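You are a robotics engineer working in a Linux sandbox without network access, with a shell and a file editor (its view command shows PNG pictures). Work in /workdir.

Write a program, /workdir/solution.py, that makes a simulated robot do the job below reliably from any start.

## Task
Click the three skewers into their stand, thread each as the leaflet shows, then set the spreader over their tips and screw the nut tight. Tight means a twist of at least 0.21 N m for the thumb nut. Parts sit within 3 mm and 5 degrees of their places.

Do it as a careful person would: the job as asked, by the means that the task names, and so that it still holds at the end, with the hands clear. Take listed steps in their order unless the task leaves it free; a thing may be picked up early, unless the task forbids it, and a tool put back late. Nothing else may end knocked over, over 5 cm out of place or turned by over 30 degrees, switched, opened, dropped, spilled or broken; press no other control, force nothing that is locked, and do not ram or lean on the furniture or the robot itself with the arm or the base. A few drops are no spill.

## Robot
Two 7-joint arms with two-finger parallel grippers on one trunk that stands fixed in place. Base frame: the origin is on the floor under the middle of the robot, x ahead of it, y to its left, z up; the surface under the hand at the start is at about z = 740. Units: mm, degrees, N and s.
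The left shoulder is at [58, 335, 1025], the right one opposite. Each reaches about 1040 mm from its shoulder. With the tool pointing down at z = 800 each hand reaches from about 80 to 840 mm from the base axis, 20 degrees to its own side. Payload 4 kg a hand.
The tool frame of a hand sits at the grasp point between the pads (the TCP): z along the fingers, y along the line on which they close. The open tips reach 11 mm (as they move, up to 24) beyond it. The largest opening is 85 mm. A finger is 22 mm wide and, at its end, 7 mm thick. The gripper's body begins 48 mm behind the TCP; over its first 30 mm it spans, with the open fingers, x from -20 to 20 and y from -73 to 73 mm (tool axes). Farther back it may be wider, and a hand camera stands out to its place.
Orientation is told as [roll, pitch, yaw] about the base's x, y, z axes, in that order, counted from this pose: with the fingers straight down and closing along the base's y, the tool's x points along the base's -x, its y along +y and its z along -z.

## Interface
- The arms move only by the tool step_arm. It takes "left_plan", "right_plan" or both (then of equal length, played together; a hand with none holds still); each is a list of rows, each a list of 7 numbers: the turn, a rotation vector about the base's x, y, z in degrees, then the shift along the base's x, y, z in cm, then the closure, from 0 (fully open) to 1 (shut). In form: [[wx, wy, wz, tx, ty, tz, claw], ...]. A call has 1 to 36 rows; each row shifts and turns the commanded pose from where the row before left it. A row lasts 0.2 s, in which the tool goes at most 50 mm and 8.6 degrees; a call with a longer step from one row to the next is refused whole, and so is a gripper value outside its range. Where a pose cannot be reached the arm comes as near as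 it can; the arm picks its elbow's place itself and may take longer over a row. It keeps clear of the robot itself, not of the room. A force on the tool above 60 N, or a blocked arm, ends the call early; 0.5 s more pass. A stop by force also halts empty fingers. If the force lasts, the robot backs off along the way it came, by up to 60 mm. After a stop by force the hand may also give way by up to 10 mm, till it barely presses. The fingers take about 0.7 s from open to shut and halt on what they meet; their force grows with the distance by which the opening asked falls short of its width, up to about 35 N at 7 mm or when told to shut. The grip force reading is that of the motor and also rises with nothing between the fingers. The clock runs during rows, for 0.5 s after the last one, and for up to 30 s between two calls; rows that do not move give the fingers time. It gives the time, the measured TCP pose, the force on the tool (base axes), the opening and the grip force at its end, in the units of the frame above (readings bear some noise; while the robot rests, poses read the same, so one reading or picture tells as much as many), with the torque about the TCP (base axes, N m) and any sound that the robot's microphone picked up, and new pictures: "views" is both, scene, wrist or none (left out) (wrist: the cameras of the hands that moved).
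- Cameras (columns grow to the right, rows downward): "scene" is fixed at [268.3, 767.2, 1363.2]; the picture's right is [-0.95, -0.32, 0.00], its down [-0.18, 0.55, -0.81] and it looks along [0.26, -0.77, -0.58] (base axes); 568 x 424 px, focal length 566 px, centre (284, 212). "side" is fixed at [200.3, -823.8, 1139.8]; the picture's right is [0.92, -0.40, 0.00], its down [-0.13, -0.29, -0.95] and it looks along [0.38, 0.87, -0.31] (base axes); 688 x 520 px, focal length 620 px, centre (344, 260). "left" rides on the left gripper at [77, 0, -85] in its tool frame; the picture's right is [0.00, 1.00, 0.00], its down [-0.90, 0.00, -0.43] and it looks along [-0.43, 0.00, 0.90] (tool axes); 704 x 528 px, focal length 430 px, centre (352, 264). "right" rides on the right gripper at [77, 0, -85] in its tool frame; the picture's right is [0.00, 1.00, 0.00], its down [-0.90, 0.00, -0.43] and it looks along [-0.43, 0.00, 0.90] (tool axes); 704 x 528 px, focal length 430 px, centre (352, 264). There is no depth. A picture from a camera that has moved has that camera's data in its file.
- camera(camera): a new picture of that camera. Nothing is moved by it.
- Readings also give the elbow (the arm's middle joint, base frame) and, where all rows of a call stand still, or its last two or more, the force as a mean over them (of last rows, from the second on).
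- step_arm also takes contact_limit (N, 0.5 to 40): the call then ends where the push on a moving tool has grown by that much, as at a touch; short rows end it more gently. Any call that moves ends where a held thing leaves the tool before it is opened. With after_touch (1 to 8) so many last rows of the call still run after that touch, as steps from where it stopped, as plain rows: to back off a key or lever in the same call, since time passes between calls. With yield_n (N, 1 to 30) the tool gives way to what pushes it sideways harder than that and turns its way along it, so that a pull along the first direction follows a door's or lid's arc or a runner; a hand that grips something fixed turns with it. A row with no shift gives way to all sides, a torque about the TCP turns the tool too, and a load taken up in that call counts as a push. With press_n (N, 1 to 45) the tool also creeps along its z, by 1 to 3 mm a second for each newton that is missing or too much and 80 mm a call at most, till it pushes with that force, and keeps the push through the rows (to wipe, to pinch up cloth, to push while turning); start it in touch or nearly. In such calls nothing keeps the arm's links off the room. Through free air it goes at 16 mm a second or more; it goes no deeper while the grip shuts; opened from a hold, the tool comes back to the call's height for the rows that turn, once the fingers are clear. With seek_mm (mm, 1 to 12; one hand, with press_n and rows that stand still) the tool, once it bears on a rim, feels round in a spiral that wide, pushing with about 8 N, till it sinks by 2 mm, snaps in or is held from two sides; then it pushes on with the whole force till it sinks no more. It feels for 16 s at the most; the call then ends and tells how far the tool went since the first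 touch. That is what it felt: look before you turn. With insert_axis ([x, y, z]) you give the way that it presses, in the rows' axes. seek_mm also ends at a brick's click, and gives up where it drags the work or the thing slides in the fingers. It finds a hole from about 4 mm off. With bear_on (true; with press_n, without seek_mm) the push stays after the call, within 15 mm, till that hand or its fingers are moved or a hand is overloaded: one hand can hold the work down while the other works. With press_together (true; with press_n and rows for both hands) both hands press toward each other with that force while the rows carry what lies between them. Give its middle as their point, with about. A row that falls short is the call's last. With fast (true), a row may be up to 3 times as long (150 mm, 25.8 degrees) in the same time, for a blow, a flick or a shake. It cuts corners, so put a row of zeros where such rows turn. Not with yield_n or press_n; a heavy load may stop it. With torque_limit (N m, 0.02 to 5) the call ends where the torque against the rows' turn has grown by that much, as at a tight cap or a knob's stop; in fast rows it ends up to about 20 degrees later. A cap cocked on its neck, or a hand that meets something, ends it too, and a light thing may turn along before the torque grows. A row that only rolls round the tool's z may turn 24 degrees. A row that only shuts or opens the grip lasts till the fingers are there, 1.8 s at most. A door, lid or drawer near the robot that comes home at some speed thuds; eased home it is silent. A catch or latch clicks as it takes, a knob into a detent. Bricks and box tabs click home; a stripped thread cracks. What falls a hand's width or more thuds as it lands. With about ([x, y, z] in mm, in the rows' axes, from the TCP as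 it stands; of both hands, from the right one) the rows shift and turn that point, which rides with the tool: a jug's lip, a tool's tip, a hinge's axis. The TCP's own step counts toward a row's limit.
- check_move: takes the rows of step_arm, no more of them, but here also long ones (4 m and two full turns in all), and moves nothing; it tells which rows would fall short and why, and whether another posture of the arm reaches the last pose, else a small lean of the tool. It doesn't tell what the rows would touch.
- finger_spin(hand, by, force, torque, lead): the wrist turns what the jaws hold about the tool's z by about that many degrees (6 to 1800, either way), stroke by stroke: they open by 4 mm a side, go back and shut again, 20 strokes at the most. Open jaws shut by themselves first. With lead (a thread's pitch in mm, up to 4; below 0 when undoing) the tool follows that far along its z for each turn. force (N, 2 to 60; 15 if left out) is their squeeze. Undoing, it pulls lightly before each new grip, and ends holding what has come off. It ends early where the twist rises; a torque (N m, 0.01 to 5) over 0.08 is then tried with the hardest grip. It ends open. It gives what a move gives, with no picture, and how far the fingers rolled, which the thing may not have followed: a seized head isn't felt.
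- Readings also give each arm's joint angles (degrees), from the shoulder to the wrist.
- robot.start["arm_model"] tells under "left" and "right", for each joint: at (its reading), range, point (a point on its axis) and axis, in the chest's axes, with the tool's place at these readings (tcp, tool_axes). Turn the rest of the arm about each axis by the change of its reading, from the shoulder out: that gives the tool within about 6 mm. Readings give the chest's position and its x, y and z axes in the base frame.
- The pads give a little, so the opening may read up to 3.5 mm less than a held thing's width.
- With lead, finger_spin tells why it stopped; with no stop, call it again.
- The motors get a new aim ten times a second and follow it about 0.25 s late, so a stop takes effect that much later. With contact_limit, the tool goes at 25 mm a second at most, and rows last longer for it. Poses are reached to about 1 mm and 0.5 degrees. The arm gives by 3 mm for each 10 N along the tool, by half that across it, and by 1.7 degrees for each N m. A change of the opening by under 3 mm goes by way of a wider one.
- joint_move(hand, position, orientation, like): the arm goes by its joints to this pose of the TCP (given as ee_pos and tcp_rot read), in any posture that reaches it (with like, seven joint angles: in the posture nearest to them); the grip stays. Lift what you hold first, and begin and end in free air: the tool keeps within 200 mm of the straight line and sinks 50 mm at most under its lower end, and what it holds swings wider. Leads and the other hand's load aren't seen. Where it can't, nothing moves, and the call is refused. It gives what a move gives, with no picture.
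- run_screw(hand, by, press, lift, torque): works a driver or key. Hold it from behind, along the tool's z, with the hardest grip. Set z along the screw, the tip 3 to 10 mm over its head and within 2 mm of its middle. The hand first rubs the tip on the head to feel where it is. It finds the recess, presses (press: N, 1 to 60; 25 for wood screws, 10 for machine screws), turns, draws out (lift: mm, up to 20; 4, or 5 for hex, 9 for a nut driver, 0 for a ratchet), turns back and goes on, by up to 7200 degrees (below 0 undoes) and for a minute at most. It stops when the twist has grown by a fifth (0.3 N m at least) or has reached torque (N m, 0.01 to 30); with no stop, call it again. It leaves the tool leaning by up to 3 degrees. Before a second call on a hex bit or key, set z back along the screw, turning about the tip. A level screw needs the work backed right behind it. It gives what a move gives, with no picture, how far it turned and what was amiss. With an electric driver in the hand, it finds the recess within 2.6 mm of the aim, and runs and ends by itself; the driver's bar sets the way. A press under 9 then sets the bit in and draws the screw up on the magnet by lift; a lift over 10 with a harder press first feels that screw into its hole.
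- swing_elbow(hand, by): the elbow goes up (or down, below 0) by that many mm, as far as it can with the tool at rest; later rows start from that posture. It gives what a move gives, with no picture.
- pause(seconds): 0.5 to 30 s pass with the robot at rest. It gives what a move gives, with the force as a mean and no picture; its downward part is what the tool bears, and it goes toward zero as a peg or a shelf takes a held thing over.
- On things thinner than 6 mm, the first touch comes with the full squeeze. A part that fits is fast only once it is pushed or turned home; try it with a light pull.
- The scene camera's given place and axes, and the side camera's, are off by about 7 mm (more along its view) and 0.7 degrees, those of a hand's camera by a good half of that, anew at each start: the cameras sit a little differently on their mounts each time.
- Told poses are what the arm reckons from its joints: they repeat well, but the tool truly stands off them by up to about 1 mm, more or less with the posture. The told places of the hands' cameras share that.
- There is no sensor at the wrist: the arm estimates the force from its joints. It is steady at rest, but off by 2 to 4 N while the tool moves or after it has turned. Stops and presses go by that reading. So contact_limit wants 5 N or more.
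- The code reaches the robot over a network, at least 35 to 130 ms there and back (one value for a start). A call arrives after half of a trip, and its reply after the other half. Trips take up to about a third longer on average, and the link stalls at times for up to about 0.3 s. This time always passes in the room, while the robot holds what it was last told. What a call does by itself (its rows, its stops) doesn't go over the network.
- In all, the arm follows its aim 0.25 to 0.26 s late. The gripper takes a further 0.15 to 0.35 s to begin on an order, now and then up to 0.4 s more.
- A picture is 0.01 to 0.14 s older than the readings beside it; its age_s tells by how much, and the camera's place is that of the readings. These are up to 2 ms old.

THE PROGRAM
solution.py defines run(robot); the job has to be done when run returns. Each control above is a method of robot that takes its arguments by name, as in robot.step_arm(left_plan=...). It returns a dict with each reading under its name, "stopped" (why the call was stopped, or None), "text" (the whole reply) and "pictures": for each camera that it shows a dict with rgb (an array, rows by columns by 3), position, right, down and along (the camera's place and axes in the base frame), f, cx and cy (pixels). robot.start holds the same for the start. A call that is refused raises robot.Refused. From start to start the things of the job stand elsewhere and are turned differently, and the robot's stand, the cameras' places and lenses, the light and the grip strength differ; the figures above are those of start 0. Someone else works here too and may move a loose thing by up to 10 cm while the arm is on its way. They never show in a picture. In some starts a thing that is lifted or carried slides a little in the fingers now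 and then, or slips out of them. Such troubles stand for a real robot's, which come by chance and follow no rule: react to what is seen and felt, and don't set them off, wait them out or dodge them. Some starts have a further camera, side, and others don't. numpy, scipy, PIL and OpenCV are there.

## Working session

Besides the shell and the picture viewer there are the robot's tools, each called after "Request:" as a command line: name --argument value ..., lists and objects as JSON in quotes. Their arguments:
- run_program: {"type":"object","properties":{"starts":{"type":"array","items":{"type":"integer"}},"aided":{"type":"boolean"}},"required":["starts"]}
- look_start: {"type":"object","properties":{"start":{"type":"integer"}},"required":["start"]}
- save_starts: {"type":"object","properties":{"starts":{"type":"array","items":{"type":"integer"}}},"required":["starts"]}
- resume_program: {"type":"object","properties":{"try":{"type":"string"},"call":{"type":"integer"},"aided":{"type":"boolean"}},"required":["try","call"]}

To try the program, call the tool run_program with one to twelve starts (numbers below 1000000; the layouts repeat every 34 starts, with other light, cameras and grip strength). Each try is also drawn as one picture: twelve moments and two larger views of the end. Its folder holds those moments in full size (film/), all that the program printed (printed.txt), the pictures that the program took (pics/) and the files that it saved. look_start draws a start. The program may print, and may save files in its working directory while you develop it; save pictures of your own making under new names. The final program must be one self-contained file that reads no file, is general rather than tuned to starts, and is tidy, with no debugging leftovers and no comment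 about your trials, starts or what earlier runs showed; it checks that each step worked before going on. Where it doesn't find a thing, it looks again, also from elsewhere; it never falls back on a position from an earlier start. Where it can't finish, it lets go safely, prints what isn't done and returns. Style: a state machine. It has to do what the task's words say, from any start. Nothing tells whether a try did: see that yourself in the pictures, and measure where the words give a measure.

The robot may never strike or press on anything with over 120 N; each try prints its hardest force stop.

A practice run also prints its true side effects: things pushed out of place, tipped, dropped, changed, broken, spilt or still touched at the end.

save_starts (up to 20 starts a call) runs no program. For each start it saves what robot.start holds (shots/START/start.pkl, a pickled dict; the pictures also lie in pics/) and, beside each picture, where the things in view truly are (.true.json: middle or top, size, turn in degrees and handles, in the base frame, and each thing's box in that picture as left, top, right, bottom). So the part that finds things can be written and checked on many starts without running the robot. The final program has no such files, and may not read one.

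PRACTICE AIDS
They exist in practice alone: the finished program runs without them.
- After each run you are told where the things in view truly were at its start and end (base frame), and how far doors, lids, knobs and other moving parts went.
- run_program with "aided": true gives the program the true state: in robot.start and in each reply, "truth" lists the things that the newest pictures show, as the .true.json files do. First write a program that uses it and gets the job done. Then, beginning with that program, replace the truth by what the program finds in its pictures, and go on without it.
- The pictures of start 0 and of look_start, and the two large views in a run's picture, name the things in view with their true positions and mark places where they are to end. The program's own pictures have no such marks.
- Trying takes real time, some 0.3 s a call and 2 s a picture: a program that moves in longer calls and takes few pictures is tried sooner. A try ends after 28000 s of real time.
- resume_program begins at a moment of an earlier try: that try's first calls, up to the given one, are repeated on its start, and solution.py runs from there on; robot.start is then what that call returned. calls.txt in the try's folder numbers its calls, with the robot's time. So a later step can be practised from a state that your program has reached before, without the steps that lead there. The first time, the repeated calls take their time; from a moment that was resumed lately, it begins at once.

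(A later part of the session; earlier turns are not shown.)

```bash
cd /workdir; ls; cat build.sh; wc -l src/*; cat src/p1.py src/p2.py
```

```text
build.sh
dev
pics
runs
shots
solution.py
src
src_v0
src_v1
src_v2
start0
view
cd /workdir; cat src/p[0-9]*.py > dev/sol.py
if [ "$1" = dev ]; then (cat dev/sol.py; echo "DROP={}; STOP=20; $2"; cat dev/devtail.py) > solution.py; fi
if [ "$1" = final ]; then cp dev/sol.py solution.py; fi
  117 src/p1.py
  228 src/p2.py
  589 src/p3.py
  211 src/p4.py
  135 src/p5.py
  395 src/p6.py
 1675 total
"""Assembles the skewer stand: three skewers, five layers of food, the spreader and the thumb nut.

Everything is found with the two hand cameras by fitting the parts' outlines to the pictures.
Units are mm, degrees and N, in the robot's base frame.
"""
import collections
import contextlib
import copy
import functools
import itertools
from dataclasses import dataclass, field

import cv2
import numpy as np
from scipy import ndimage
from scipy.spatial.transform import Rotation

TABLE = 740.0
UP = np.array([0.0, 0.0, 1.0])
SIDES = {"left": 1, "right": -1}


# ---------------------------------------------------------------- geometry

def unit(v):
    return v / (np.linalg.norm(v, axis=-1, keepdims=True) + 1e-12)


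def wrap(angle, period=360.0):
    return (angle + period / 2) % period - period / 2


def azimuth(v):
    return np.degrees(np.arctan2(v[1], v[0]))


def toward(angle):
    """Level unit vectors at the given azimuths."""
    a = np.radians(angle)
    return np.stack([np.cos(a), np.sin(a), 0 * a], -1)


def turn(rotvec):
    return Rotation.from_rotvec(rotvec, degrees=True).as_matrix()


def rotvec_of(matrix):
    return Rotation.from_matrix(matrix).as_rotvec(degrees=True)


def angle_between(a, b):
    return np.degrees(np.arctan2(np.linalg.norm(np.cross(a, b)), np.dot(a, b)))


def swing(a, b):
    """The shortest rotation that takes direction a to direction b."""
    return turn(unit(np.cross(a, b)) * angle_between(a, b))


def apart(a, b):
    """Level distance between two points."""
    return float(np.hypot(a[0] - b[0], a[1] - b[1]))


def at_height(point, z):
    return np.array([point[0], point[1], z], float)


def attitude(heading, tilt):
    """Tool axes with the fingers down, leaning by tilt toward heading, the camera on that side."""
    return turn(UP * heading) @ turn([0, -tilt, 0]) @ np.diag([1.0, -1.0, -1.0])


class Frame:
    """A rigid pose: axes R (as columns) and origin p. Called on local points, it places them."""

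    def __init__(self, R, p):
        self.R, self.p = np.array(R, float), np.array(p, float)

    def __call__(self, points):
        return np.asarray(points) @ self.R.T + self.p

    def __matmul__(self, other):
        return Frame(self.R @ other.R, self(other.p))

    def __add__(self, shift):
        return Frame(self.R, self.p + shift)

    def inverse(self):
        return Frame(self.R.T, -self.R.T @ self.p)

    @property
    def axis(self):
        return self.R[:, 2]

    @property
    def yaw(self):
        return wrap(azimuth(self.R[:, 1]) - 90)

    @property
    def lean(self):
        """Angle between the z axis and the plumb line, whichever end is up."""
        return 90 - abs(90 - angle_between(self.axis, UP))


def upright(point, yaw=0.0):
    return Frame(turn(UP * yaw), point)


def turn_between(a, b):
    return float(np.linalg.norm(rotvec_of(a.R @ b.R.T)))


def axes_about(z, y):
    """Axes with z along the one direction and y as near as can be to the other."""
    x = unit(np.cross(y, z))
    return np.column_stack([x, np.cross(z, x), z])


# ---------------------------------------------------------------- the hand's shape

def fingertip(opening):
    """How far the finger ends lie beyond the TCP; they swing forward as they close."""
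    return np.sqrt(57.5 ** 2 - (opening / 2 - 5.6) ** 2) - 33.0


def finger_boxes(opening):
    """Both fingers and their links as boxes (x range, y range, z range) in the tool frame."""
    y, z = opening / 2, fingertip(opening)
    one = [(11, y, y + 7.5, z - 37.5, z - 3), (8, y, y + 7.5, z - 3, z), (8, y + 7, y + 14, z - 40, z - 8),
           (20, y + 1, y + 16, -62, z - 38), (14, y + 14, y + 33, -62, z - 43)]
    return [((-x, x), (s * y0, s * y1), (z0, z1)) for x, y0, y1, z0, z1 in one for s in (1, -1)]


# ---------------------------------------------------------------- pictures

WOOD = np.exp([0.18, 0.0, -0.26])    # the colour to which each camera's table wood is balanced
WOOD_HUE = (WOOD[0] - 1) / (1 - WOOD[2])
LIGHT, RED, YELLOW = range(3)


@dataclass
class Camera:
    mount: Frame
    gain: np.ndarray = field(default_factory=lambda: np.ones(3))


class View:
    """A hand camera's picture as three layers: light, red (zero on wood and greys) and yellow."""

    def __init__(self, picture, camera, tool, opening):
        self.rgb = np.asarray(picture["rgb"])
        self.f, self.centre = picture["f"], np.array([picture["cx"], picture["cy"]]) - 0.5
        self.camera, self.tool, self.opening = camera, tool, opening
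        self.develop()

    def develop(self):
        self.frame = self.tool @ self.camera.mount
        self.eye = self.frame.p
        r, g, b = (self.rgb * self.camera.gain).astype(np.float32).transpose(2, 0, 1)
        red = r - g - WOOD_HUE * (g - b)
        red = np.where(self.rgb[..., 0] > 247, np.maximum(red, 0), red)
        red[self.rgb[..., 1] > 247] = 0
        self.layers = cv2.GaussianBlur(np.dstack([(r + g + b) / 3, red, g - b]).astype(np.float32), (0, 0), 0.7)
        self.free = np.ones(self.rgb.shape[:2], np.uint8)
        for box in finger_boxes(self.opening):
            self.hide(self.tool(list(itertools.product(*box))))

    def hide(self, vertices):
        """Leaves out of account what a convex body covers."""
        hull = cv2.convexHull(np.int32(self.project(vertices).clip(-5000, 5000)))
        cv2.polylines(cv2.fillConvexPoly(self.free, hull, 0), [hull], True, 0, 6)

    def depth(self, points):
        return (np.asarray(points) - self.eye) @ self.frame.axis

    def project(self, points):
        local = (np.asarray(points) - self.eye) @ self.frame.R
        return self.centre + self.f * local[..., :2] / np.maximum(local[..., 2:], 1.0)

    def sample(self, pixels, image=None):
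        pixels = np.float32(np.clip(pixels, -9, 9999))
        return cv2.remap(self.layers if image is None else image, pixels[..., 0], pixels[..., 1],
                         cv2.INTER_LINEAR, borderMode=cv2.BORDER_REPLICATE)

    def shows(self, points):
        """Which points fall inside the picture and are not hidden."""
        u, v = np.moveaxis(np.rint(self.project(points)).astype(int), -1, 0)
        rows, columns = self.free.shape
        inside = (u > 2) & (u < columns - 3) & (v > 2) & (v < rows - 3)
        return inside & (self.free[v.clip(0, rows - 1), u.clip(0, columns - 1)] > 0)

    def colours(self, points):
        """Light, and red and yellow as shares of it, at a grid of points."""
        values = self.sample(self.project(points))
        values[..., 1:] /= values[..., :1] + 20
        return values


# ---------------------------------------------------------------- fitting outlines to pictures

# How the layers change on crossing an edge inward, scaled so that a clear edge scores 1 or more.
CUES = {"dark": (-36, 0, 0), "bright": (36, 0, 0), "red": (0, 75, 0), "green": (0, -45, 0),
        "yellow": (-15, 0, 70), "any": (28, 30, 40)}


@dataclass
class Fit:
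    pose: Frame
    support: float    # the share of the visible outline that lies on an edge


def trace(view, points, tangents, cue, reach):
    """Looks across an outline, reach mm to both sides, for the picture's edge.

    Seen from the camera, an outline runs anticlockwise round its inside. Gives the outward
    normals, the edge's offsets along them, its strengths and the size of a pixel.
    """
    normals = unit(np.cross(points - view.eye, tangents))
    pixels = view.project(points)
    along = unit(view.project(points + 0.1 * tangents) - pixels)
    across = np.stack([-along[:, 1], along[:, 0]], 1)
    size = 0.1 / np.maximum(((view.project(points + 0.1 * normals) - pixels) * across).sum(1), 1e-3)
    width = np.maximum(reach / size, 1.5)[:, None]
    half = int(2 * min(width.max(), 60)) + 3
    steps = np.arange(-half, half + 1) / 2
    profile = view.sample(pixels[:, None] + steps[:, None] * across[:, None])
    profile /= profile[..., :1].mean(1, keepdims=True) + 30
    change, steps = (profile[:, :-2] - profile[:, 2:]) * CUES[cue], steps[1:-1]
    score = np.linalg.norm(change, axis=2) if cue == "any" else change.sum(2)
    peak = (score[:, 1:-1] >= score[:, :-2]) & (score[:, 1:-1] > score[:, 2:]) & (abs(steps[1:-1]) <= width)
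    rated = peak * np.sqrt(score[:, 1:-1].clip(0)) * np.exp(-(steps[1:-1] / width) ** 2)
    rows, best = np.arange(len(points)), rated.argmax(1)
    before, top, after = score[rows, best], score[rows, best + 1], score[rows, best + 2]
    offset = steps[best + 1] + 0.25 * (after - before) / np.maximum(2 * top - before - after, 1e-6)
    found = rated[rows, best] > 0
    return normals, np.where(found, offset * size, 0), np.where(found, top, 0), size


def fit(views, outline, start, freedom, reaches=(5, 4, 2.5, 1.5, 1, 0.6), axes=np.eye(3)):
    """The pose near start at which the outline lies best on the edges of all views.

    outline(eye) lists (points, tangents, cue) in the part's frame. freedom is the expected
    error of start: three shifts and three turns, along the given axes.
    """
    scaled = np.kron(np.eye(2), axes) / freedom
    pose, stiffness = start, scaled @ scaled.T
    for reach in reaches:
        found = []
        for index, view in enumerate(views):
            for points, tangents, cue in outline(pose.inverse()(view.eye)):
                points, tangents = pose(points), tangents @ pose.R.T
                seen = view.shows(points)
                if seen.any():
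                    normals, *edge = trace(view, points[seen], tangents[seen], cue, reach)
                    levers = np.radians(np.cross(points[seen] - pose.p, normals))
                    found.append(np.column_stack([normals, levers, *edge, np.full(len(normals), index)]))
        if not found:
            return Fit(pose, 0.0)
        table = np.vstack(found)
        slopes, (offset, strength, size, source) = table[:, :6], table[:, 6:].T
        gone, step = np.r_[pose.p - start.p, rotvec_of(pose.R @ start.R.T)], np.zeros(6)
        for tolerance in (1.0, 0.5, 0.3, 0.3):
            miss = (offset - slopes @ step) / np.maximum(tolerance * reach, 0.6 * size)
            weight = strength.clip(0, 1) ** 2 / (1 + miss ** 2) ** 2 / (size ** 2 + 0.05)
            normal = slopes.T @ (slopes * weight[:, None]) + stiffness
            step = np.linalg.solve(normal, slopes.T @ (weight * offset) - stiffness @ gone)
        pose = Frame(turn(step[3:]) @ pose.R, pose.p + step[:3])
    on_edge = (2 * strength - 1).clip(0, 1) * np.exp(-((offset - slopes @ step) / (0.5 + size)) ** 2)
    return Fit(pose, np.mean([on_edge[source == i].sum() / max((source == i).sum(), 12) for i in range(len(views))]))


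def best_fit(views, outline, starts, freedom, reach=5.0, axes=np.eye(3)):
    """Tries several starts roughly and refines the most promising ones."""
    rough = [fit(views, outline, s, freedom, (reach, 0.6 * reach, 1.5), axes) for s in starts]
    rough.sort(key=lambda f: -f.support)
    fine = [fit(views, outline, f.pose, freedom, (2, 1.2, 0.7), axes) for f in rough[:2]]
    return max(fine, key=lambda f: f.support)


def line(a, b, count):
    points = np.linspace(a, b, count)
    return points, np.tile(unit(points[-1] - points[0]), (count, 1))


def loop(points):
    return points, unit(np.roll(points, -1, 0) - np.roll(points, 1, 0))


def circle(centre, radius, count=24):
    return loop(np.asarray(centre) + radius * toward(np.arange(count) * 360 / count))


def join(curves, cue):
    return np.vstack([c[0] for c in curves]), np.vstack([c[1] for c in curves]), cue


def silhouette(vertices, eye, count=64):
    """The outline of a convex body as seen from eye."""
    axes = swing(UP, unit(eye - vertices.mean(0)))
    local = (vertices - eye) @ axes
    flat = 1000 * local[:, :2] / -local[:, 2:]
    order = cv2.convexHull(np.float32(flat), returnPoints=False)[:, 0]
    order = np.append(order, order[0])
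    way = np.r_[0, np.cumsum(np.linalg.norm(np.diff(flat[order], axis=0), axis=1))]
    stations = np.arange(count) * way[-1] / count
    return loop(np.column_stack([np.interp(stations, way, c) for c in vertices[order].T]))


# ---------------------------------------------------------------- calibration

def pad_outline(opening):
    """The edges of the two finger pads that a hand's own camera sees, in the tool frame."""
    y, z = opening / 2, fingertip(opening)
    dark = [((-11, y, z - 35), (-11, y, z - 7)), ((-5, y, z), (5, y, z)),
            ((9.5, y + 1.5, z - 1.7), (9.5, y + 5.5, z - 1.7))]
    bright = [((11, y + 1.4, z - 36), (11, y + 1.4, z - 6)), ((11, y + 6.5, z - 16), (11, y + 6.5, z - 36)),
              ((11, y + 6, z - 37.5), (11, y + 2, z - 37.5))]
    mirror = np.array([1, -1, 1])
    edges = [join([line(*ends, 14) for a, b in lines for ends in ((b, a), (mirror * a, mirror * b))], cue)
             for lines, cue in ((dark, "dark"), (bright, "bright"))]
    return lambda eye: edges


def calibrate(camera, views):
    """Balances a camera's colours on the table and finds its true mount from the open fingers."""
    pixels = np.vstack([cv2.blur(v.rgb, (3, 3))[::4, ::4].reshape(-1, 3) for v in views]).astype(float)
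    pixels = pixels[(pixels[:, 1] > 80) & (pixels.max(1) < 245) & (pixels[:, 0] > 1.12 * pixels[:, 2])]
    camera.gain = WOOD / np.median(pixels / pixels[:, 1:2], 0)
    from_tool = [copy.copy(v) for v in views]
    for view in from_tool:
        view.tool = upright(np.zeros(3))
        view.develop()
        view.free[:] = 1
    outline = pad_outline(views[0].opening)
    starts = [upright(camera.mount.R @ shift) for shift in itertools.product((-7, 0, 7), repeat=3)]
    rough = max((fit(from_tool, outline, s, [9, 9, 9, 0.05, 0.05, 0.05], (7, 5, 3, 2, 1, 0.5)) for s in starts),
                key=lambda f: f.support)
    best = fit(from_tool, outline, rough.pose, [9, 9, 9, 2, 2, 2], (0.8, 0.5, 0.3, 0.3))
    if best.support < 0.7:
        return False
    camera.mount = best.pose.inverse() @ camera.mount
    for view in views:
        view.develop()
    return True
```

```bash
cd /workdir; cat src/p3.py
```

```text
# ---------------------------------------------------------------- the parts

AROUND = np.arange(0.0, 360.0, 10.0)
SOCKETS = 52 * toward(np.array([0.0, 120.0, 240.0]))    # in the frame of the stand, and of the spreader
SOCKET_TOP, SOCKET_FLOOR, SHOULDER, STUD_TOP = 28.0, 7.5, 128.0, 155.0
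SKEWER_LENGTH, SKEWER_POINT = 129.0, 13.0
SKEWER_TIP = SOCKET_FLOOR + SKEWER_LENGTH
SKEWER_ENDS = np.array([-UP, UP]) * SKEWER_LENGTH / 2
BLOCK_HOLES = np.array([[-42.0, 0, 14], [0, 0, 14], [42, 0, 14]])
BLOCK_DEPTH = 24.0


def body(section, profile):
    """Vertices of a solid: the section's radii, drawn in by each (inset, height) of the profile."""
    radii = np.broadcast_to(section, AROUND.shape)
    return np.vstack([(radii - inset)[:, None] * toward(AROUND) + UP * z for inset, z in profile])


def rounded(height, radius):
    return [(radius * (1 - np.cos(a)), side * (height / 2 - radius + radius * np.sin(a)))
            for a in np.radians([0, 20, 40, 65, 90]) for side in (1, -1)]


def squircle(half):
    return half / (abs(toward(AROUND)) ** 4.8).sum(1) ** (1 / 4.8)


def facing(curve, eye):
    """A level loop drawn on a part's top, moved to its underside when the eye is there."""
    points, tangents = curve
    return (points, tangents) if eye[2] > 0 else (points * [1, 1, -1], -tangents)


def solid_outline(vertices, cue, mouth_height):
    """A convex part's silhouette and the mouth of its hole."""
    mouth = loop(circle(UP * mouth_height, 3.85, 16)[0][::-1])

    def outline(eye):
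        return [join([silhouette(vertices, eye)] + [facing(mouth, eye)] * int(abs(unit(eye)[2]) > 0.4), cue)]
    return outline


def flanks(foot, radius, low, high, eye, count):
    """Both edges of an upright round rod between two heights."""
    side = radius * unit(np.cross(UP, eye - foot))
    return [line(foot + side + low * UP, foot + side + high * UP, count),
            line(foot - side + high * UP, foot - side + low * UP, count)]


def shaft_outline(low, high):
    """The stretch of a skewer between two heights over its middle."""
    return lambda eye: [join(flanks(np.zeros(3), 2.5, low, high, eye, 36), "any")]


def shrimp_outline(eye):
    """The shrimp is a flattened tube, curled round its hole and tapering from head to tail."""
    rays = unit(eye / SHRIMP_SQUASH - SHRIMP_SPINE)
    out = SHRIMP_GIRTH * unit(np.cross(np.gradient(SHRIMP_SPINE, axis=0), rays))
    onward, arc = np.cross(rays, out), np.radians([[25], [50], [75]])
    head, tail = (SHRIMP_SPINE[i] + out[i] * np.cos(arc) + stretch * onward[i] * np.sin(arc)
                  for i, stretch in ((0, -0.9), (-1, 1.0)))
    back = np.vstack([head[::-1], SHRIMP_SPINE + out, tail]) * SHRIMP_SQUASH
    belly = (SHRIMP_SPINE - out)[-6:3:-2] * SHRIMP_SQUASH
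    return [(curve, unit(np.gradient(curve, axis=0)), cue) for curve, cue in ((back, "red"), (belly, "any"))]


def nut_outline(eye):
    face = [facing(circle(UP * 8, radius, 28), eye) for radius in (13.7, 4.2)]
    return [(*silhouette(KNURL, eye, 40), "yellow"), join(face, "any")]


def block_outline(eye):
    return [(*silhouette(BLOCK_BODY, eye, 40), "any"), (*silhouette(BLOCK_BODY[1::2], eye, 40), "any"),
            join([circle(hole, 3.2, 10) for hole in BLOCK_HOLES], "dark")]


def spreader_outline(eye):
    curves = [circle(UP * 7.5, 11.0), circle(UP * 7.5, 4.15, 12)]
    for ring in SOCKETS:
        out, level = unit(ring), UP * -3.7
        side = 4.3 * np.cross(UP, out)
        rim = circle(ring + level, 8.5)
        clear = (rim[0] - ring) @ out > -6
        curves += [(rim[0][clear], rim[1][clear]), circle(ring + level, 3.3, 10),
                   line(18 * out - side + level, 42 * out - side + level, 8),
                   line(42 * out + side + level, 18 * out + side + level, 8)]
    return [join(curves, "any")]


def stand_outline(done, dressed=False):
    """The stand after these steps: dish, post, bare sockets and skewers; if dressed, the topmost parts too."""
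    tops = {step.socket: step for step in done if step.kind is not SKEWER}
    bare = [join([circle(SOCKETS[i] + UP * SOCKET_TOP, 9.3)], "bright") for i in range(3) if i not in tops]

    def outline(eye):
        rods = flanks(np.zeros(3), 6.5, 30, SHOULDER - 3, eye, 12)
        for i in (step.socket for step in done if step.kind is SKEWER):
            covered = tops[i].seat.p[2] + tops[i].kind.height / 2 if i in tops else SOCKET_TOP
            rods += flanks(SOCKETS[i], 2.5, covered + 2, SKEWER_TIP - SKEWER_POINT, eye, 10)
        parts = [(top.seat(points), tangents @ top.seat.R.T, cue) for top in tops.values() if dressed
                 for points, tangents, cue in top.kind.outline(top.seat.inverse()(eye))]
        return [(*silhouette(DISH, eye, 140), "dark"), join(rods, "dark")] + bare + parts
    return outline


@dataclass(eq=False)
class Kind:
    """A kind of loose part, described about its middle with its hole along z."""
    name: str
    width: float    # between the pads
    height: float
    period: float    # the turn about z after which it looks the same; 0 for a round part
    shape: np.ndarray
    outline: object
    colour: object = None    # tells from (light, red, yellow) where the part may be
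    mark: tuple = (11, 26)    # radius of its coloured patch, and of a ring that is clear of that colour
    mark_at: tuple = (0, 0, 0)
    bites: tuple = ()    # how far the pads may reach below its middle, best first


DISH = np.vstack([circle(UP * z, 85, 120)[0] for z in (0.5, 14)])
STAND_PARTS = [body(6.5, [(0, 6), (0, SHOULDER)]), body(4, [(0, SHOULDER), (0, STUD_TOP)])] + [
    body(9.5, [(0, 6), (0, SOCKET_TOP)]) + socket for socket in SOCKETS]
BLOCK_BODY = np.array(list(itertools.product((-62, 62), (-24, 24), (-14, 14))), float)
SAUSAGE_BODY = body(16.1, rounded(21, 2.7))
PEPPER_BODY = body(squircle(15.7), rounded(10, 1.8))
ONION_SKIN = body(squircle(14.3), [(0, 5)])
TOMATO_BODY = body(14.4, [(4.2 * (z / 12) ** 2 + 0.4 * (z / 12) ** 4, z) for z in range(-12, 13, 2)])
SHRIMP_GIRTH, SHRIMP_CURL = (np.interp(np.linspace(0, 5, 36), range(6), knots)[:, None] for knots in (
    (8.5, 8.5, 8.2, 7.7, 6.5, 3.8), (12.6, 13.2, 12.3, 11.8, 10.8, 10.5)))
SHRIMP_SQUASH = np.array([1, 1, 0.765])
SHRIMP_SPINE = SHRIMP_CURL * toward(np.linspace(-4, 295.5, 36)) + UP * (SHRIMP_GIRTH - 8.25)
SHRIMP_BODY = body(np.interp(AROUND, (0, 56, 176, 236, 300, 320, 345), (21, 21.7, 19.5, 17.3, 14, 15, 21)), rounded(13, 5))
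KNURL = body(14.4, [(0, 6.5), (0, -3.3)])
SPREADER_BODY = np.vstack([body(12, [(0, 7.5)])] + [body(8.5, [(0, -7.5)]) + ring for ring in SOCKETS])

SAUSAGE = Kind("sausage", 33.5, 21, 0, SAUSAGE_BODY, solid_outline(SAUSAGE_BODY, "red", 9.4),
               lambda l, r, y: (r > 0.07) & (r < 0.5) & (y < 0.14) & (y > -0.02), bites=(8.5, 6, 3.5))
PEPPER = Kind("pepper", 32, 10, 90, PEPPER_BODY, solid_outline(PEPPER_BODY, "green", 3.8),
              lambda l, r, y: (r < -0.05) & (r < -y), bites=(4.6, 3.2, 1.8, 0))
SHRIMP = Kind("shrimp", 40, 13, 360, SHRIMP_BODY, shrimp_outline,
              lambda l, r, y: (r > 0.15) & (r < 0.85) & (y > 0.2), (4.5, 24), (2.5, -8.5, 0), bites=(7.1, 5.7, 4.4, 3))
ONION = Kind("onion", 30, 13, 90, body(squircle(15), rounded(13, 2)), solid_outline(ONION_SKIN, "red", 5),
             lambda l, r, y: (r > 0.1) & (y < -0.03), bites=(5.6, 4, 2.5, 1))
TOMATO = Kind("tomato", 28.4, 24, 0, TOMATO_BODY, solid_outline(TOMATO_BODY, "red", 12.1),
              lambda l, r, y: (r > 0.75) & (y > 0.1), bites=(9, 7, 5))
NUT = Kind("nut", 28.9, 16, 0, body(14.3, [(0, 8), (0, -8)]), nut_outline,
           lambda l, r, y: (y > 0.4) & (r > -0.9 * y) & (r < 0.15), bites=(3.5, 1.5))
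SPREADER = Kind("spreader", 24, 15, 120, SPREADER_BODY, spreader_outline,
                lambda l, r, y: (abs(r) < 0.08) & (y < 0.12), (10, 28), bites=(2, 0.5))
BLOCK = Kind("block", 44, 28, 180, BLOCK_BODY, block_outline,
             lambda l, r, y: (r > 0.03) & (r < 0.25) & (y > 0.2), (45, 85))
SKEWER = Kind("skewer", 4.8, SKEWER_LENGTH, 0, body(2.5, [(0, z) for z in np.linspace(-64.5, 64.5, 9)]),
              shaft_outline(-44, 46))
LAYERS = (SAUSAGE, PEPPER, SHRIMP, ONION, TOMATO)    # the leaflet's order, from the bottom up


@dataclass(eq=False)
class Thing:
    kind: Kind
    pose: Frame
    support: float = 1.0

    @property
    def vertices(self):
        return self.pose(self.kind.shape)

    @property
    def rise(self):
        """How far the top lies over the middle."""
        return self.vertices[:, 2].max() - self.pose.p[2]

    def overlaps(self, other):
        return apart(self.pose.p, other.pose.p) < 20


@dataclass(eq=False)
class Step:
    kind: Kind
    seat: Frame    # where the part is to end, in the frame of the stand
    socket: int = None


def list_steps():
    steps = [Step(SKEWER, upright(SOCKETS[i] + UP * (SKEWER_TIP - SKEWER_LENGTH / 2)), i) for i in range(3)]
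    level = SOCKET_TOP
    for kind in LAYERS:
        steps += [Step(kind, upright(SOCKETS[i] + UP * (level + kind.height / 2), 120 * i - 90), i) for i in range(3)]
        level += kind.height
    return steps + [Step(SPREADER, upright(UP * (SHOULDER + SPREADER.height / 2))),
                    Step(NUT, upright(UP * (SHOULDER + SPREADER.height + NUT.height / 2)))]


STEPS = list_steps()


# ---------------------------------------------------------------- finding things on the table

CELL = 1.5
CORNER = np.array([180.0, -620.0])
GRID = np.dstack([*np.meshgrid(np.arange(CORNER[0], 1040, CELL), np.arange(CORNER[1], 620, CELL), indexing="ij")])
GRID = np.dstack([GRID, np.full(GRID.shape[:2], TABLE)])
BOARD, DISH_FLOOR = 6.0, 6.0


def cells(points):
    index = np.rint((np.asarray(points)[..., :2] - CORNER) / CELL).astype(int)
    return index[..., 0].clip(0, GRID.shape[0] - 1), index[..., 1].clip(0, GRID.shape[1] - 1)


def disc(radius, hollow=0.0):
    span = np.arange(-int(radius / CELL), int(radius / CELL) + 1) * CELL
    distance = np.hypot(*np.meshgrid(span, span))
    return np.uint8((distance <= radius) & (distance >= hollow))


def bar(angle, radius, hollow=0.0):
    """The cells of a disc that lie on the line through its middle at this azimuth."""
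    cover = disc(radius, hollow)
    offsets = np.indices(cover.shape).transpose(1, 2, 0) - len(cover) // 2
    return cover * (abs(offsets @ toward(angle + 90)[:2]) <= 0.5)


def share(mask, kernel):
    return cv2.filter2D(np.float32(mask), -1, np.float32(kernel / kernel.sum()))


def regions(mask, opening, least_area):
    """Contours of the mask's large patches, once everything thinner than the opening is gone."""
    mask = cv2.morphologyEx(np.uint8(mask), cv2.MORPH_OPEN, disc(opening / 2))
    contours = cv2.findContours(mask, cv2.RETR_EXTERNAL, cv2.CHAIN_APPROX_NONE)[0]
    return [c for c in contours if cv2.contourArea(c) * CELL ** 2 > least_area]


def filled(polygon):
    return cv2.fillPoly(np.zeros(GRID.shape[:2], np.uint8), [np.int32(np.rint(polygon))], 1) > 0


def mosaic(views):
    """The table from above as (light, red, yellow), and where it was seen."""
    total, weights = 0, 1e-30
    for view in views:
        ground = GRID + UP * BOARD
        burnt = view.sample(view.project(ground), view.rgb).max(2) > 247
        nearness = np.exp(-np.linalg.norm(GRID[..., :2] - view.eye[:2], axis=2) / 40)
        weight = (view.shows(ground) * nearness * np.where(burnt, 0.003, 1))[..., None]
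        total, weights = total + view.colours(ground) * weight, weights + weight
    return cv2.GaussianBlur(total / weights, (0, 0), 0.7).transpose(2, 0, 1), weights[..., 0] > 1e-20


def find_boards(views, red, yellow):
    """Corners of the cutting boards, whose wood is yellower than the table's."""
    corners = np.array([[150, 57, 0], [-150, 57, 0], [-150, -57, 0], [150, -57, 0]], float)
    edges = [join([line(a, b, 30) for a, b in zip(corners, np.roll(corners, -1, 0))], "yellow")]
    wood = (yellow > 0.15) & (yellow < 0.37) & (abs(red + 0.04) < 0.07)
    evidence = np.float32(wood * ((yellow - np.median(yellow[wood]) - 0.03) / 0.02).clip(-1, 1))[::2, ::2]
    span = np.arange(-60, 61) * 2 * CELL
    offsets = np.dstack([*np.meshgrid(span, span, indexing="ij"), np.zeros((121, 121))])
    scores = []
    for yaw in range(0, 180, 3):
        beyond = (abs(offsets @ turn(UP * yaw)) - corners[0])[..., :2].max(2)
        scores.append(share(evidence, beyond < 0) - 0.5 * share(evidence, (beyond > 0) & (beyond < 12)))
    scores, boards = np.array(scores), []
    while scores.max() > 0.4 and len(boards) < 2:
        k, i, j = np.unravel_index(scores.argmax(), scores.shape)
        start = upright(GRID[2 * i, 2 * j] + UP * BOARD, 3 * k)
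        boards.append(fit(views, lambda eye: edges, start, [4, 4, 0.01, 0.01, 0.01, 2]).pose(corners))
        scores[:, (abs(start.inverse()(GRID[::2, ::2])) - 1.8 * corners[0])[..., :2].max(2) < 0] = 0
    return boards


def within(point, radius):
    return np.linalg.norm(GRID[..., :2] - point[:2], axis=2) < radius


def find_stand(views, done, yaw=0.0):
    """The stand's pose, by way of its dark dish; None if the views do not show it."""
    (light, red, yellow), seen = mosaic(views)
    dark = seen & (light < 0.62 * np.median(light[seen])) & (abs(yellow) < 0.1) & (abs(red) < 0.15)
    roundness = share(dark, disc(82)) - share(dark, disc(105, 90))
    dish = GRID[np.unravel_index(roundness.argmax(), seen.shape)]
    views = sorted(views, key=lambda v: apart(v.eye, dish) - 500 * v.shows(DISH + dish).mean())[:1]
    starts = [upright(dish, yaw + change) for change in range(-60, 60, 8)]
    found = best_fit(views, stand_outline(done, dressed=True), starts, [8, 8, 0.3, 0.05, 0.05, 10], 7)
    return found.pose if found.support > 0.5 else None


class Terrain:
    """Heights over the table of what is not handled: boards, tray, cloth, leaflets and the like."""

    def __init__(self, views, dish):
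        (_, red, yellow), seen = mosaic(views)
        self.boards, self.clutter = np.zeros((2, *seen.shape), np.float32)
        self.foreign = ~seen
        for corners in find_boards(views, red, yellow):
            self.boards[filled((corners[:, 1::-1] - CORNER[::-1]) / CELL)] = BOARD
        elsewhere = seen & ~within(dish, 95)
        for contour in regions(elsewhere & (red > 0.35), 8, 4000):
            self.foreign |= filled(contour)
            self.clutter[filled(contour)] = 30
        for contour in regions(elsewhere & (yellow < 0.125) & (abs(red) < 0.06), 8, 4500):
            patch = filled(cv2.convexHull(contour))
            inside = ndimage.distance_transform_edt(patch) * CELL
            behind = GRID[..., 0] - GRID[..., 0][patch].min()
            stands_up = GRID[..., 0][patch].min() > dish[0] + 100
            self.clutter[patch] = (8 + 1.8 * behind if stands_up else np.where(inside > 12, 32, 8))[patch]
            self.foreign |= patch
        self.place_dish(dish)

    def place_dish(self, dish):
        self.ground = np.maximum(self.boards, np.float32(DISH_FLOOR * within(dish, 85)))
        rim = np.float32(14 * (within(dish, 86) & ~within(dish, 78)))
        self.heights = np.maximum.reduce([self.ground, rim, self.clutter * self.foreign])


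def resting_poses(kind, point, tumbled=False):
    """Poses to try for a part whose coloured patch is seen at point."""
    yaws = np.arange(0, kind.period, 15 if kind in (SPREADER, BLOCK) else 30) if kind.period else [0]
    turns = [turn(UP * yaw) for yaw in yaws]
    if tumbled and kind in (SAUSAGE, TOMATO, NUT):
        turns += [turn(toward(a) * lean) for lean, step in ((22, 60), (55, 45), (88, 45)) for a in range(0, 360, step)]
    if tumbled and kind is SHRIMP:
        turns += [R @ turn([0, 180, 0]) for R in turns]
    slack = (-9, 0, 9) if kind is BLOCK else (0,)
    return [Frame(R, point - R @ kind.mark_at + s * R[:, 0]) for R in turns for s in slack]


def window_of(view, allowed):
    """The part of the grid round the allowed cells that a view shows."""
    inside = np.nonzero(allowed[::8, ::8] & view.shows(GRID[::8, ::8]))
    return tuple(slice(max(8 * min(i, default=0) - 60, 0), 8 * max(i, default=0) + 60) for i in inside)


def spot(view, kinds, terrain, allowed):
    """The parts of these kinds that a view shows within the allowed cells."""
    window = window_of(view, allowed)
    level = GRID[window] + UP * 14
    seen, colours = view.shows(level), view.colours(level).transpose(2, 0, 1)
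    things = []
    for kind in kinds:
        mask = seen & kind.colour(*colours)
        score = share(mask, disc(kind.mark[0])) - share(mask, disc(kind.mark[1] + 5, kind.mark[1]))
        score = cv2.GaussianBlur(score, (0, 0), 2)
        peaks = (score > 0.3) & (score == ndimage.maximum_filter(score, 21)) & allowed[window]
        for point in level[peaks][np.argsort(-score[peaks])[:12]]:
            height = TABLE + terrain.ground[cells(point)] + kind.height / 2
            point = view.eye + (point - view.eye) * (height - view.eye[2]) / (point[2] - view.eye[2])
            found = best_fit([view], kind.outline, resting_poses(kind, point), [6, 6, 0.4, 1, 1, 20], 8 if kind is BLOCK else 5)
            if found.support < 0.75 and kind in LAYERS + (NUT,):
                tipped = best_fit([view], kind.outline, resting_poses(kind, point, True), [6, 6, 1, 15, 15, 20])
                found = tipped if tipped.support > found.support + 0.08 else found
            if found.support > 0.55 and view.shows(found.pose(kind.shape)).mean() > 0.8:
                things.append(Thing(kind, found.pose, found.support))
    return things


def tones(view, points):
    """Light, red and yellow at a grid of points, in steps that are plain to see."""
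    light, red, yellow = view.colours(points).transpose(2, 0, 1)
    return np.dstack([np.log(light + 20) / 0.25, red / 0.2, yellow / 0.1])


def ridge(middle, left, right):
    """From 0 to 1, how far the middle tone stands out from those to both of its sides."""
    contrast = ((middle - left) * (middle - right)).sum(2).clip(0)
    return contrast / (contrast + 0.4)


def greyness(tone):
    return (3 - abs(tone * np.float32([0, 3.3, 1.7])).max(2)).clip(0.5, 1)


def spot_fallen_skewers(view, allowed):
    """Where skewers may lie about: thin grey lines of the right length."""
    window = window_of(view, allowed)
    level, scores = GRID[window] + UP * 12, []
    tone = tones(view, level)
    weight = view.shows(level) * greyness(tone)
    for angle in range(0, 180, 3):
        step = np.int32(np.rint(6 / CELL * toward(angle + 90)[:2]))
        marks = weight * ridge(tone, np.roll(tone, step, (0, 1)), np.roll(tone, -step, (0, 1)))
        scores.append(share(marks, bar(angle, 62)) - share(marks, bar(angle, 100, 72)))
    score, angles = np.max(scores, 0), 3 * np.argmax(scores, 0)
    peaks = (score > 0.35) & (score == ndimage.maximum_filter(score, 41)) & allowed[window]
    return [Thing(SKEWER, Frame(swing(UP, toward(angle)), point), support)
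            for point, angle, support in zip(level[peaks], angles[peaks], score[peaks])]


def distinct(things):
    """Keeps the clearest sighting of each spot."""
    kept = []
    for thing in sorted(things, key=lambda t: -t.support):
        if not any(thing.overlaps(other) for other in kept):
            kept.append(thing)
    return kept


def measure(views, thing, terrain):
    """A loose part's exact pose from close views, the last of which counts most; None if it is not there."""
    kind, pose = thing.kind, thing.pose
    uneven = np.ptp(terrain.heights[cells(pose(1.2 * kind.shape))]) > 2
    if kind is not BLOCK and (uneven or pose.lean > 10 or thing.support < 0.75):
        level = swing(pose.axis, UP) @ pose.R
        starts = [pose] + [Frame(turn(toward(a) * 16) @ level, pose.p) for a in range(0, 360, 90)]
        if pose.lean > 35 or thing.support < 0.75:
            starts += resting_poses(kind, pose(kind.mark_at), tumbled=True)
        pose = best_fit(views, kind.outline, starts, [5, 5, 4, 12, 12, 15], 4).pose
    if pose.lean < (3 if kind in (SPREADER, NUT) else 7 if uneven or kind is not SAUSAGE else 15):
        near = terrain.ground[cells(circle(pose.p, 5, 8)[0])]
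        height = TABLE + near[abs(pose.p[2] - kind.height / 2 - TABLE - near).argmin()] + kind.height / 2
        height = height if pose.p[2] < height + 4 else pose.p[2]
        pose = Frame(swing(pose.axis, UP * np.sign(pose.axis[2])) @ pose.R, at_height(pose.p, height))
    found = fit(views[-1:], kind.outline, pose, [3, 3, 0.01, 0.01, 0.01, 10], (4, 3, 2, 1, 0.6))
    return found.pose if found.support > 0.45 else None


def rod_between(foot, point):
    return Frame(swing(UP, point - foot), (foot + point) / 2)


def rod_evidence(views, middles, axes, along):
    """For each of some rods, how clearly the views show a thin grey line at these distances along it."""
    points, marks = middles[:, None] + along[:, None] * axes[:, None], []
    for view in views:
        side = 4.5 * unit(np.cross(axes, middles - view.eye))[:, None]
        middle, left, right = (tones(view, points + way * side) for way in (0, 1, -1))
        marks.append(np.where(view.shows(points), greyness(middle) * ridge(middle, left, right), 0.35))
    return np.mean(marks, (0, 2))


def end_width(views, pose, end):
    """How wide a rod looks over the last few mm of its lower (-1) or upper (1) end."""
    profile = 0
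    for view in views:
        across = np.linspace(-5, 5, 21)[:, None] * unit(np.cross(pose.axis, pose.p - view.eye))
        strip = pose(end * np.linspace(58, 65, 15)[:, None, None] * UP) + across
        tone = tones(view, strip)
        contrast = np.sqrt(((tone - tone[:, :1]) * (tone - tone[:, -1:])).sum(2).clip(0))
        profile += contrast.mean(0) * (0.01 + view.shows(strip).mean()) + 1e-6
    return profile.sum() ** 2 / (profile ** 2).sum() / 2


def settled(ends, terrain):
    """A rod's ends, each raised or lowered by a few mm so that it rests on the terrain."""
    shares = np.linspace([1, 0], [0, 1], 65)
    sunk = TABLE + terrain.heights[cells(shares @ ends)] + SKEWER.width / 2 - shares @ ends[:, 2]
    lifts = np.array(list(itertools.product(np.arange(-6, 8, 0.25), repeat=2)))
    return ends + UP * lifts[(lifts.sum(1) + 10 * (sunk - lifts @ shares.T).max(1).clip(0)).argmin(), :, None]


def measure_fallen(views, guess, terrain):
    """A fallen skewer's pose, by an ever narrower search round a guess; None if there is none."""
    ends, random = guess(SKEWER_ENDS), np.random.default_rng(0)
    for spread in (16, 12, 8, 5, 3, 2, 1.2, 0.7):
        count = int(300 * spread) + 300
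        ends = np.resize(ends, (count, 2, 3)) + random.normal(0, spread, (count, 2, 3)) * [1, 1, 2]
        ends[..., 2] = TABLE + abs(ends[..., 2] - TABLE)
        axes = unit(ends[:, 1] - ends[:, 0])
        middles = ends.mean(1) + axes * random.normal(0, 3, (count, 1))
        score = rod_evidence(views, middles, axes, np.linspace(-64, 64, int(60 / spread) + 20))
        best = np.argsort(-score)[:count // 60]
        ends = middles[best, None] + axes[best, None] * SKEWER_ENDS[:, 2:]
    beyond = rod_evidence(views, middles[best], axes[best], np.r_[-95:-70, 70:95])
    if score.max() < 0.5 or score.max() - beyond.mean() < 0.3:
        return None
    pose = rod_between(*np.median(ends, 0))
    way = 1 if end_width(views, pose, 1) < end_width(views, pose, -1) else -1
    return rod_between(*settled(pose(way * SKEWER_ENDS), terrain))


def measure_held(view, thing):
    """A part's exact pose between the fingers, where it may have slid or swung; None if it is not seen."""
    kind, pose = thing.kind, thing.pose
    axes = axes_about(pose.axis, view.tool.R[:, 1])
    twists = (0, -20, 20) if kind in (SHRIMP, SPREADER) else (0,)
    starts = [Frame(turn(pose.axis * twist) @ pose.R, pose.p) for twist in twists]
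    kept = best_fit([view], kind.outline, starts, [3, 1, 0.02, 0.02, 0.02, 8], 4, axes)
    starts = [Frame(turn(axes[:, 1] * pitch) @ kept.pose.R, kept.pose.p - UP * sag)
              for pitch in (0, -25, 25) for sag in (0, 6)]
    slid = best_fit([view], kind.outline, starts, [4, 1, 4, 0.02, 12, 8], 4, axes)
    found = slid if slid.support > kept.support + 0.07 else kept
    return found.pose if found.support > 0.45 else None


class Scene:
    """What is known of the table: the terrain, the stand with the steps done, and the loose parts."""

    def __init__(self, terrain, stand):
        self.terrain, self.stand = terrain, stand
        self.done, self.loose = [], []
        self.block, self.full_holes = None, {0, 1, 2}

    def skewer_in(self, hole):
        return Thing(SKEWER, upright(self.block.pose(BLOCK_HOLES[hole]) + UP * (SKEWER_LENGTH / 2 - BLOCK_DEPTH)))

    def things(self):
        return self.loose + ([self.block, *map(self.skewer_in, self.full_holes)] if self.block else [])

    def assembly(self):
        return [self.stand(part) for part in STAND_PARTS + [step.seat(step.kind.shape) for step in self.done]]

    def solids(self, but=None):
        """The vertices of every part that stands on the terrain."""
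        others = [t for t in self.things() if not (but and t.kind is but.kind and apart(t.pose.p, but.pose.p) < 5)]
        return self.assembly() + [thing.vertices for thing in others]

    def remove(self, thing):
        if thing in self.loose:
            self.loose.remove(thing)
        elif thing.kind is SKEWER:
            self.full_holes = {hole for hole in self.full_holes if not thing.overlaps(self.skewer_in(hole))}

    def review(self, views, area):
        """Replaces what is remembered of an area by what the views show there."""
        allowed, seen = area & ~self.terrain.foreign, []
        for view in views:
            for part in self.assembly():
                view.hide(part)
            seen += spot(view, LAYERS + (NUT, SPREADER, BLOCK), self.terrain, allowed)
            self.loose = [t for t in self.loose if not (area[cells(t.vertices)] & view.shows(t.vertices)).all()]
        self.loose = [old for old in self.loose if not any(old.overlaps(new) for new in seen)]
        self.loose += distinct(thing for thing in seen if thing.kind is not BLOCK)
        for block in distinct(thing for thing in seen if thing.kind is BLOCK)[:1]:
            if self.block and abs(wrap(block.pose.yaw - self.block.pose.yaw)) > 90:
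                block.pose = upright(block.pose.p, block.pose.yaw + 180)
            self.block = block

    def stray_skewers(self, views):
        """Notes skewers that have slipped back into the block, and gives the likeliest places of the missing ones."""
        for view, hole in itertools.product(views, range(3) if self.block else ()):
            pose = self.skewer_in(hole).pose
            standing = best_fit([view], shaft_outline(-38, 50), [pose], [2, 2, 0.01, 2, 2, 0.01], 3)
            if standing.support > 0.6 and angle_between(view.eye - pose.p, UP) > 15:
                self.full_holes.add(hole)
        if len(self.done) + len(self.full_holes) >= 3:
            return []
        for view, hole in itertools.product(views, self.full_holes):
            view.hide(self.skewer_in(hole).vertices)
        allowed = cv2.erode(np.uint8(within(self.stand.p, 380) & ~self.terrain.foreign), disc(6)) > 0
        return [lead.pose for lead in distinct(t for view in views for t in spot_fallen_skewers(view, allowed))[:2]]

    def sight_stand(self, view):
        """The stand's pose as a view shows it, or None. It is loose on the table and may have moved."""
        old = self.stand
        starts = [upright(old.p, old.yaw + change) for change in (0, -10, 10)] + [old + 10 * toward(a) for a in AROUND[::6]]
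        rough = best_fit([view], stand_outline(self.done, dressed=True), starts, [4, 4, 0.3, 0.02, 0.02, 3])
        pose = rough.pose if rough.support > 0.42 else find_stand([view], self.done, old.yaw)
        if not pose:
            return None
        yaw = old.yaw if abs(wrap(pose.yaw - old.yaw)) < 2.5 and len(self.done) > 3 else pose.yaw
        fine = fit([view], stand_outline(self.done), upright(pose.p, yaw), [2, 2, 0.3, 0.02, 0.02, 0.02], (1.5, 1, 0.6))
        return upright(at_height(fine.pose.p, TABLE), yaw)

    def track_stand(self, view):
        pose = self.sight_stand(view)
        if pose:
            self.stand = pose
            self.terrain.place_dish(pose.p)
        return pose is not None


def measure_skewer(view, scene, pose, tool):
    """A held skewer's pose from the other hand's view, which is tied to the stand; None if it is not seen."""
    stand = scene.sight_stand(view)
    if not stand:
        return None
    offset, axes = stand.p - scene.stand.p, axes_about(pose.axis, tool.R[:, 1])
    pads = pose.inverse()(tool([0, 0, 24]))[2]
    pivot = pose([0, 0, pads]) + offset
    starts = [Frame(R, pivot + axes[:, 0] * shift - pads * R[:, 2])
              for R in (turn(axes[:, 1] * lean) @ pose.R for lean in (0, -4, 4, -9, 9)) for shift in (0, -4, 4)]
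    found = best_fit([view], shaft_outline(-62, pads - 14), starts, [5, 0.01, 0.01, 0.01, 4, 0.01], 2.5, axes)
    return found.pose + -offset if found.support > 0.45 else None


def find_seated(view, scene, step):
    """The pose, in the stand's frame, of a step's part if the view shows it in its place; else None."""
    kind, stand = step.kind, scene.sight_stand(view) or scene.stand
    seat = stand @ step.seat
    yaws = np.arange(0, kind.period, 30) if kind in LAYERS and kind.period else [0]
    found = best_fit([view], kind.outline, [upright(seat.p, seat.yaw + yaw) for yaw in yaws], [1.5, 1.5, 2, 1, 1, 15], 3)
    if kind in LAYERS:
        top = found.pose(circle(UP * (kind.height / 2 - 1), 9.5, 36)[0])
        seen = found.support > 0.45 and kind.colour(*view.colours(top[None]).T).mean() > 0.05
    else:
        seen = found.support > 0.55 and abs(found.pose.p[2] - seat.p[2]) < 4
    return stand.inverse() @ found.pose if seen and apart(found.pose.p, seat.p) < 5 else None
```

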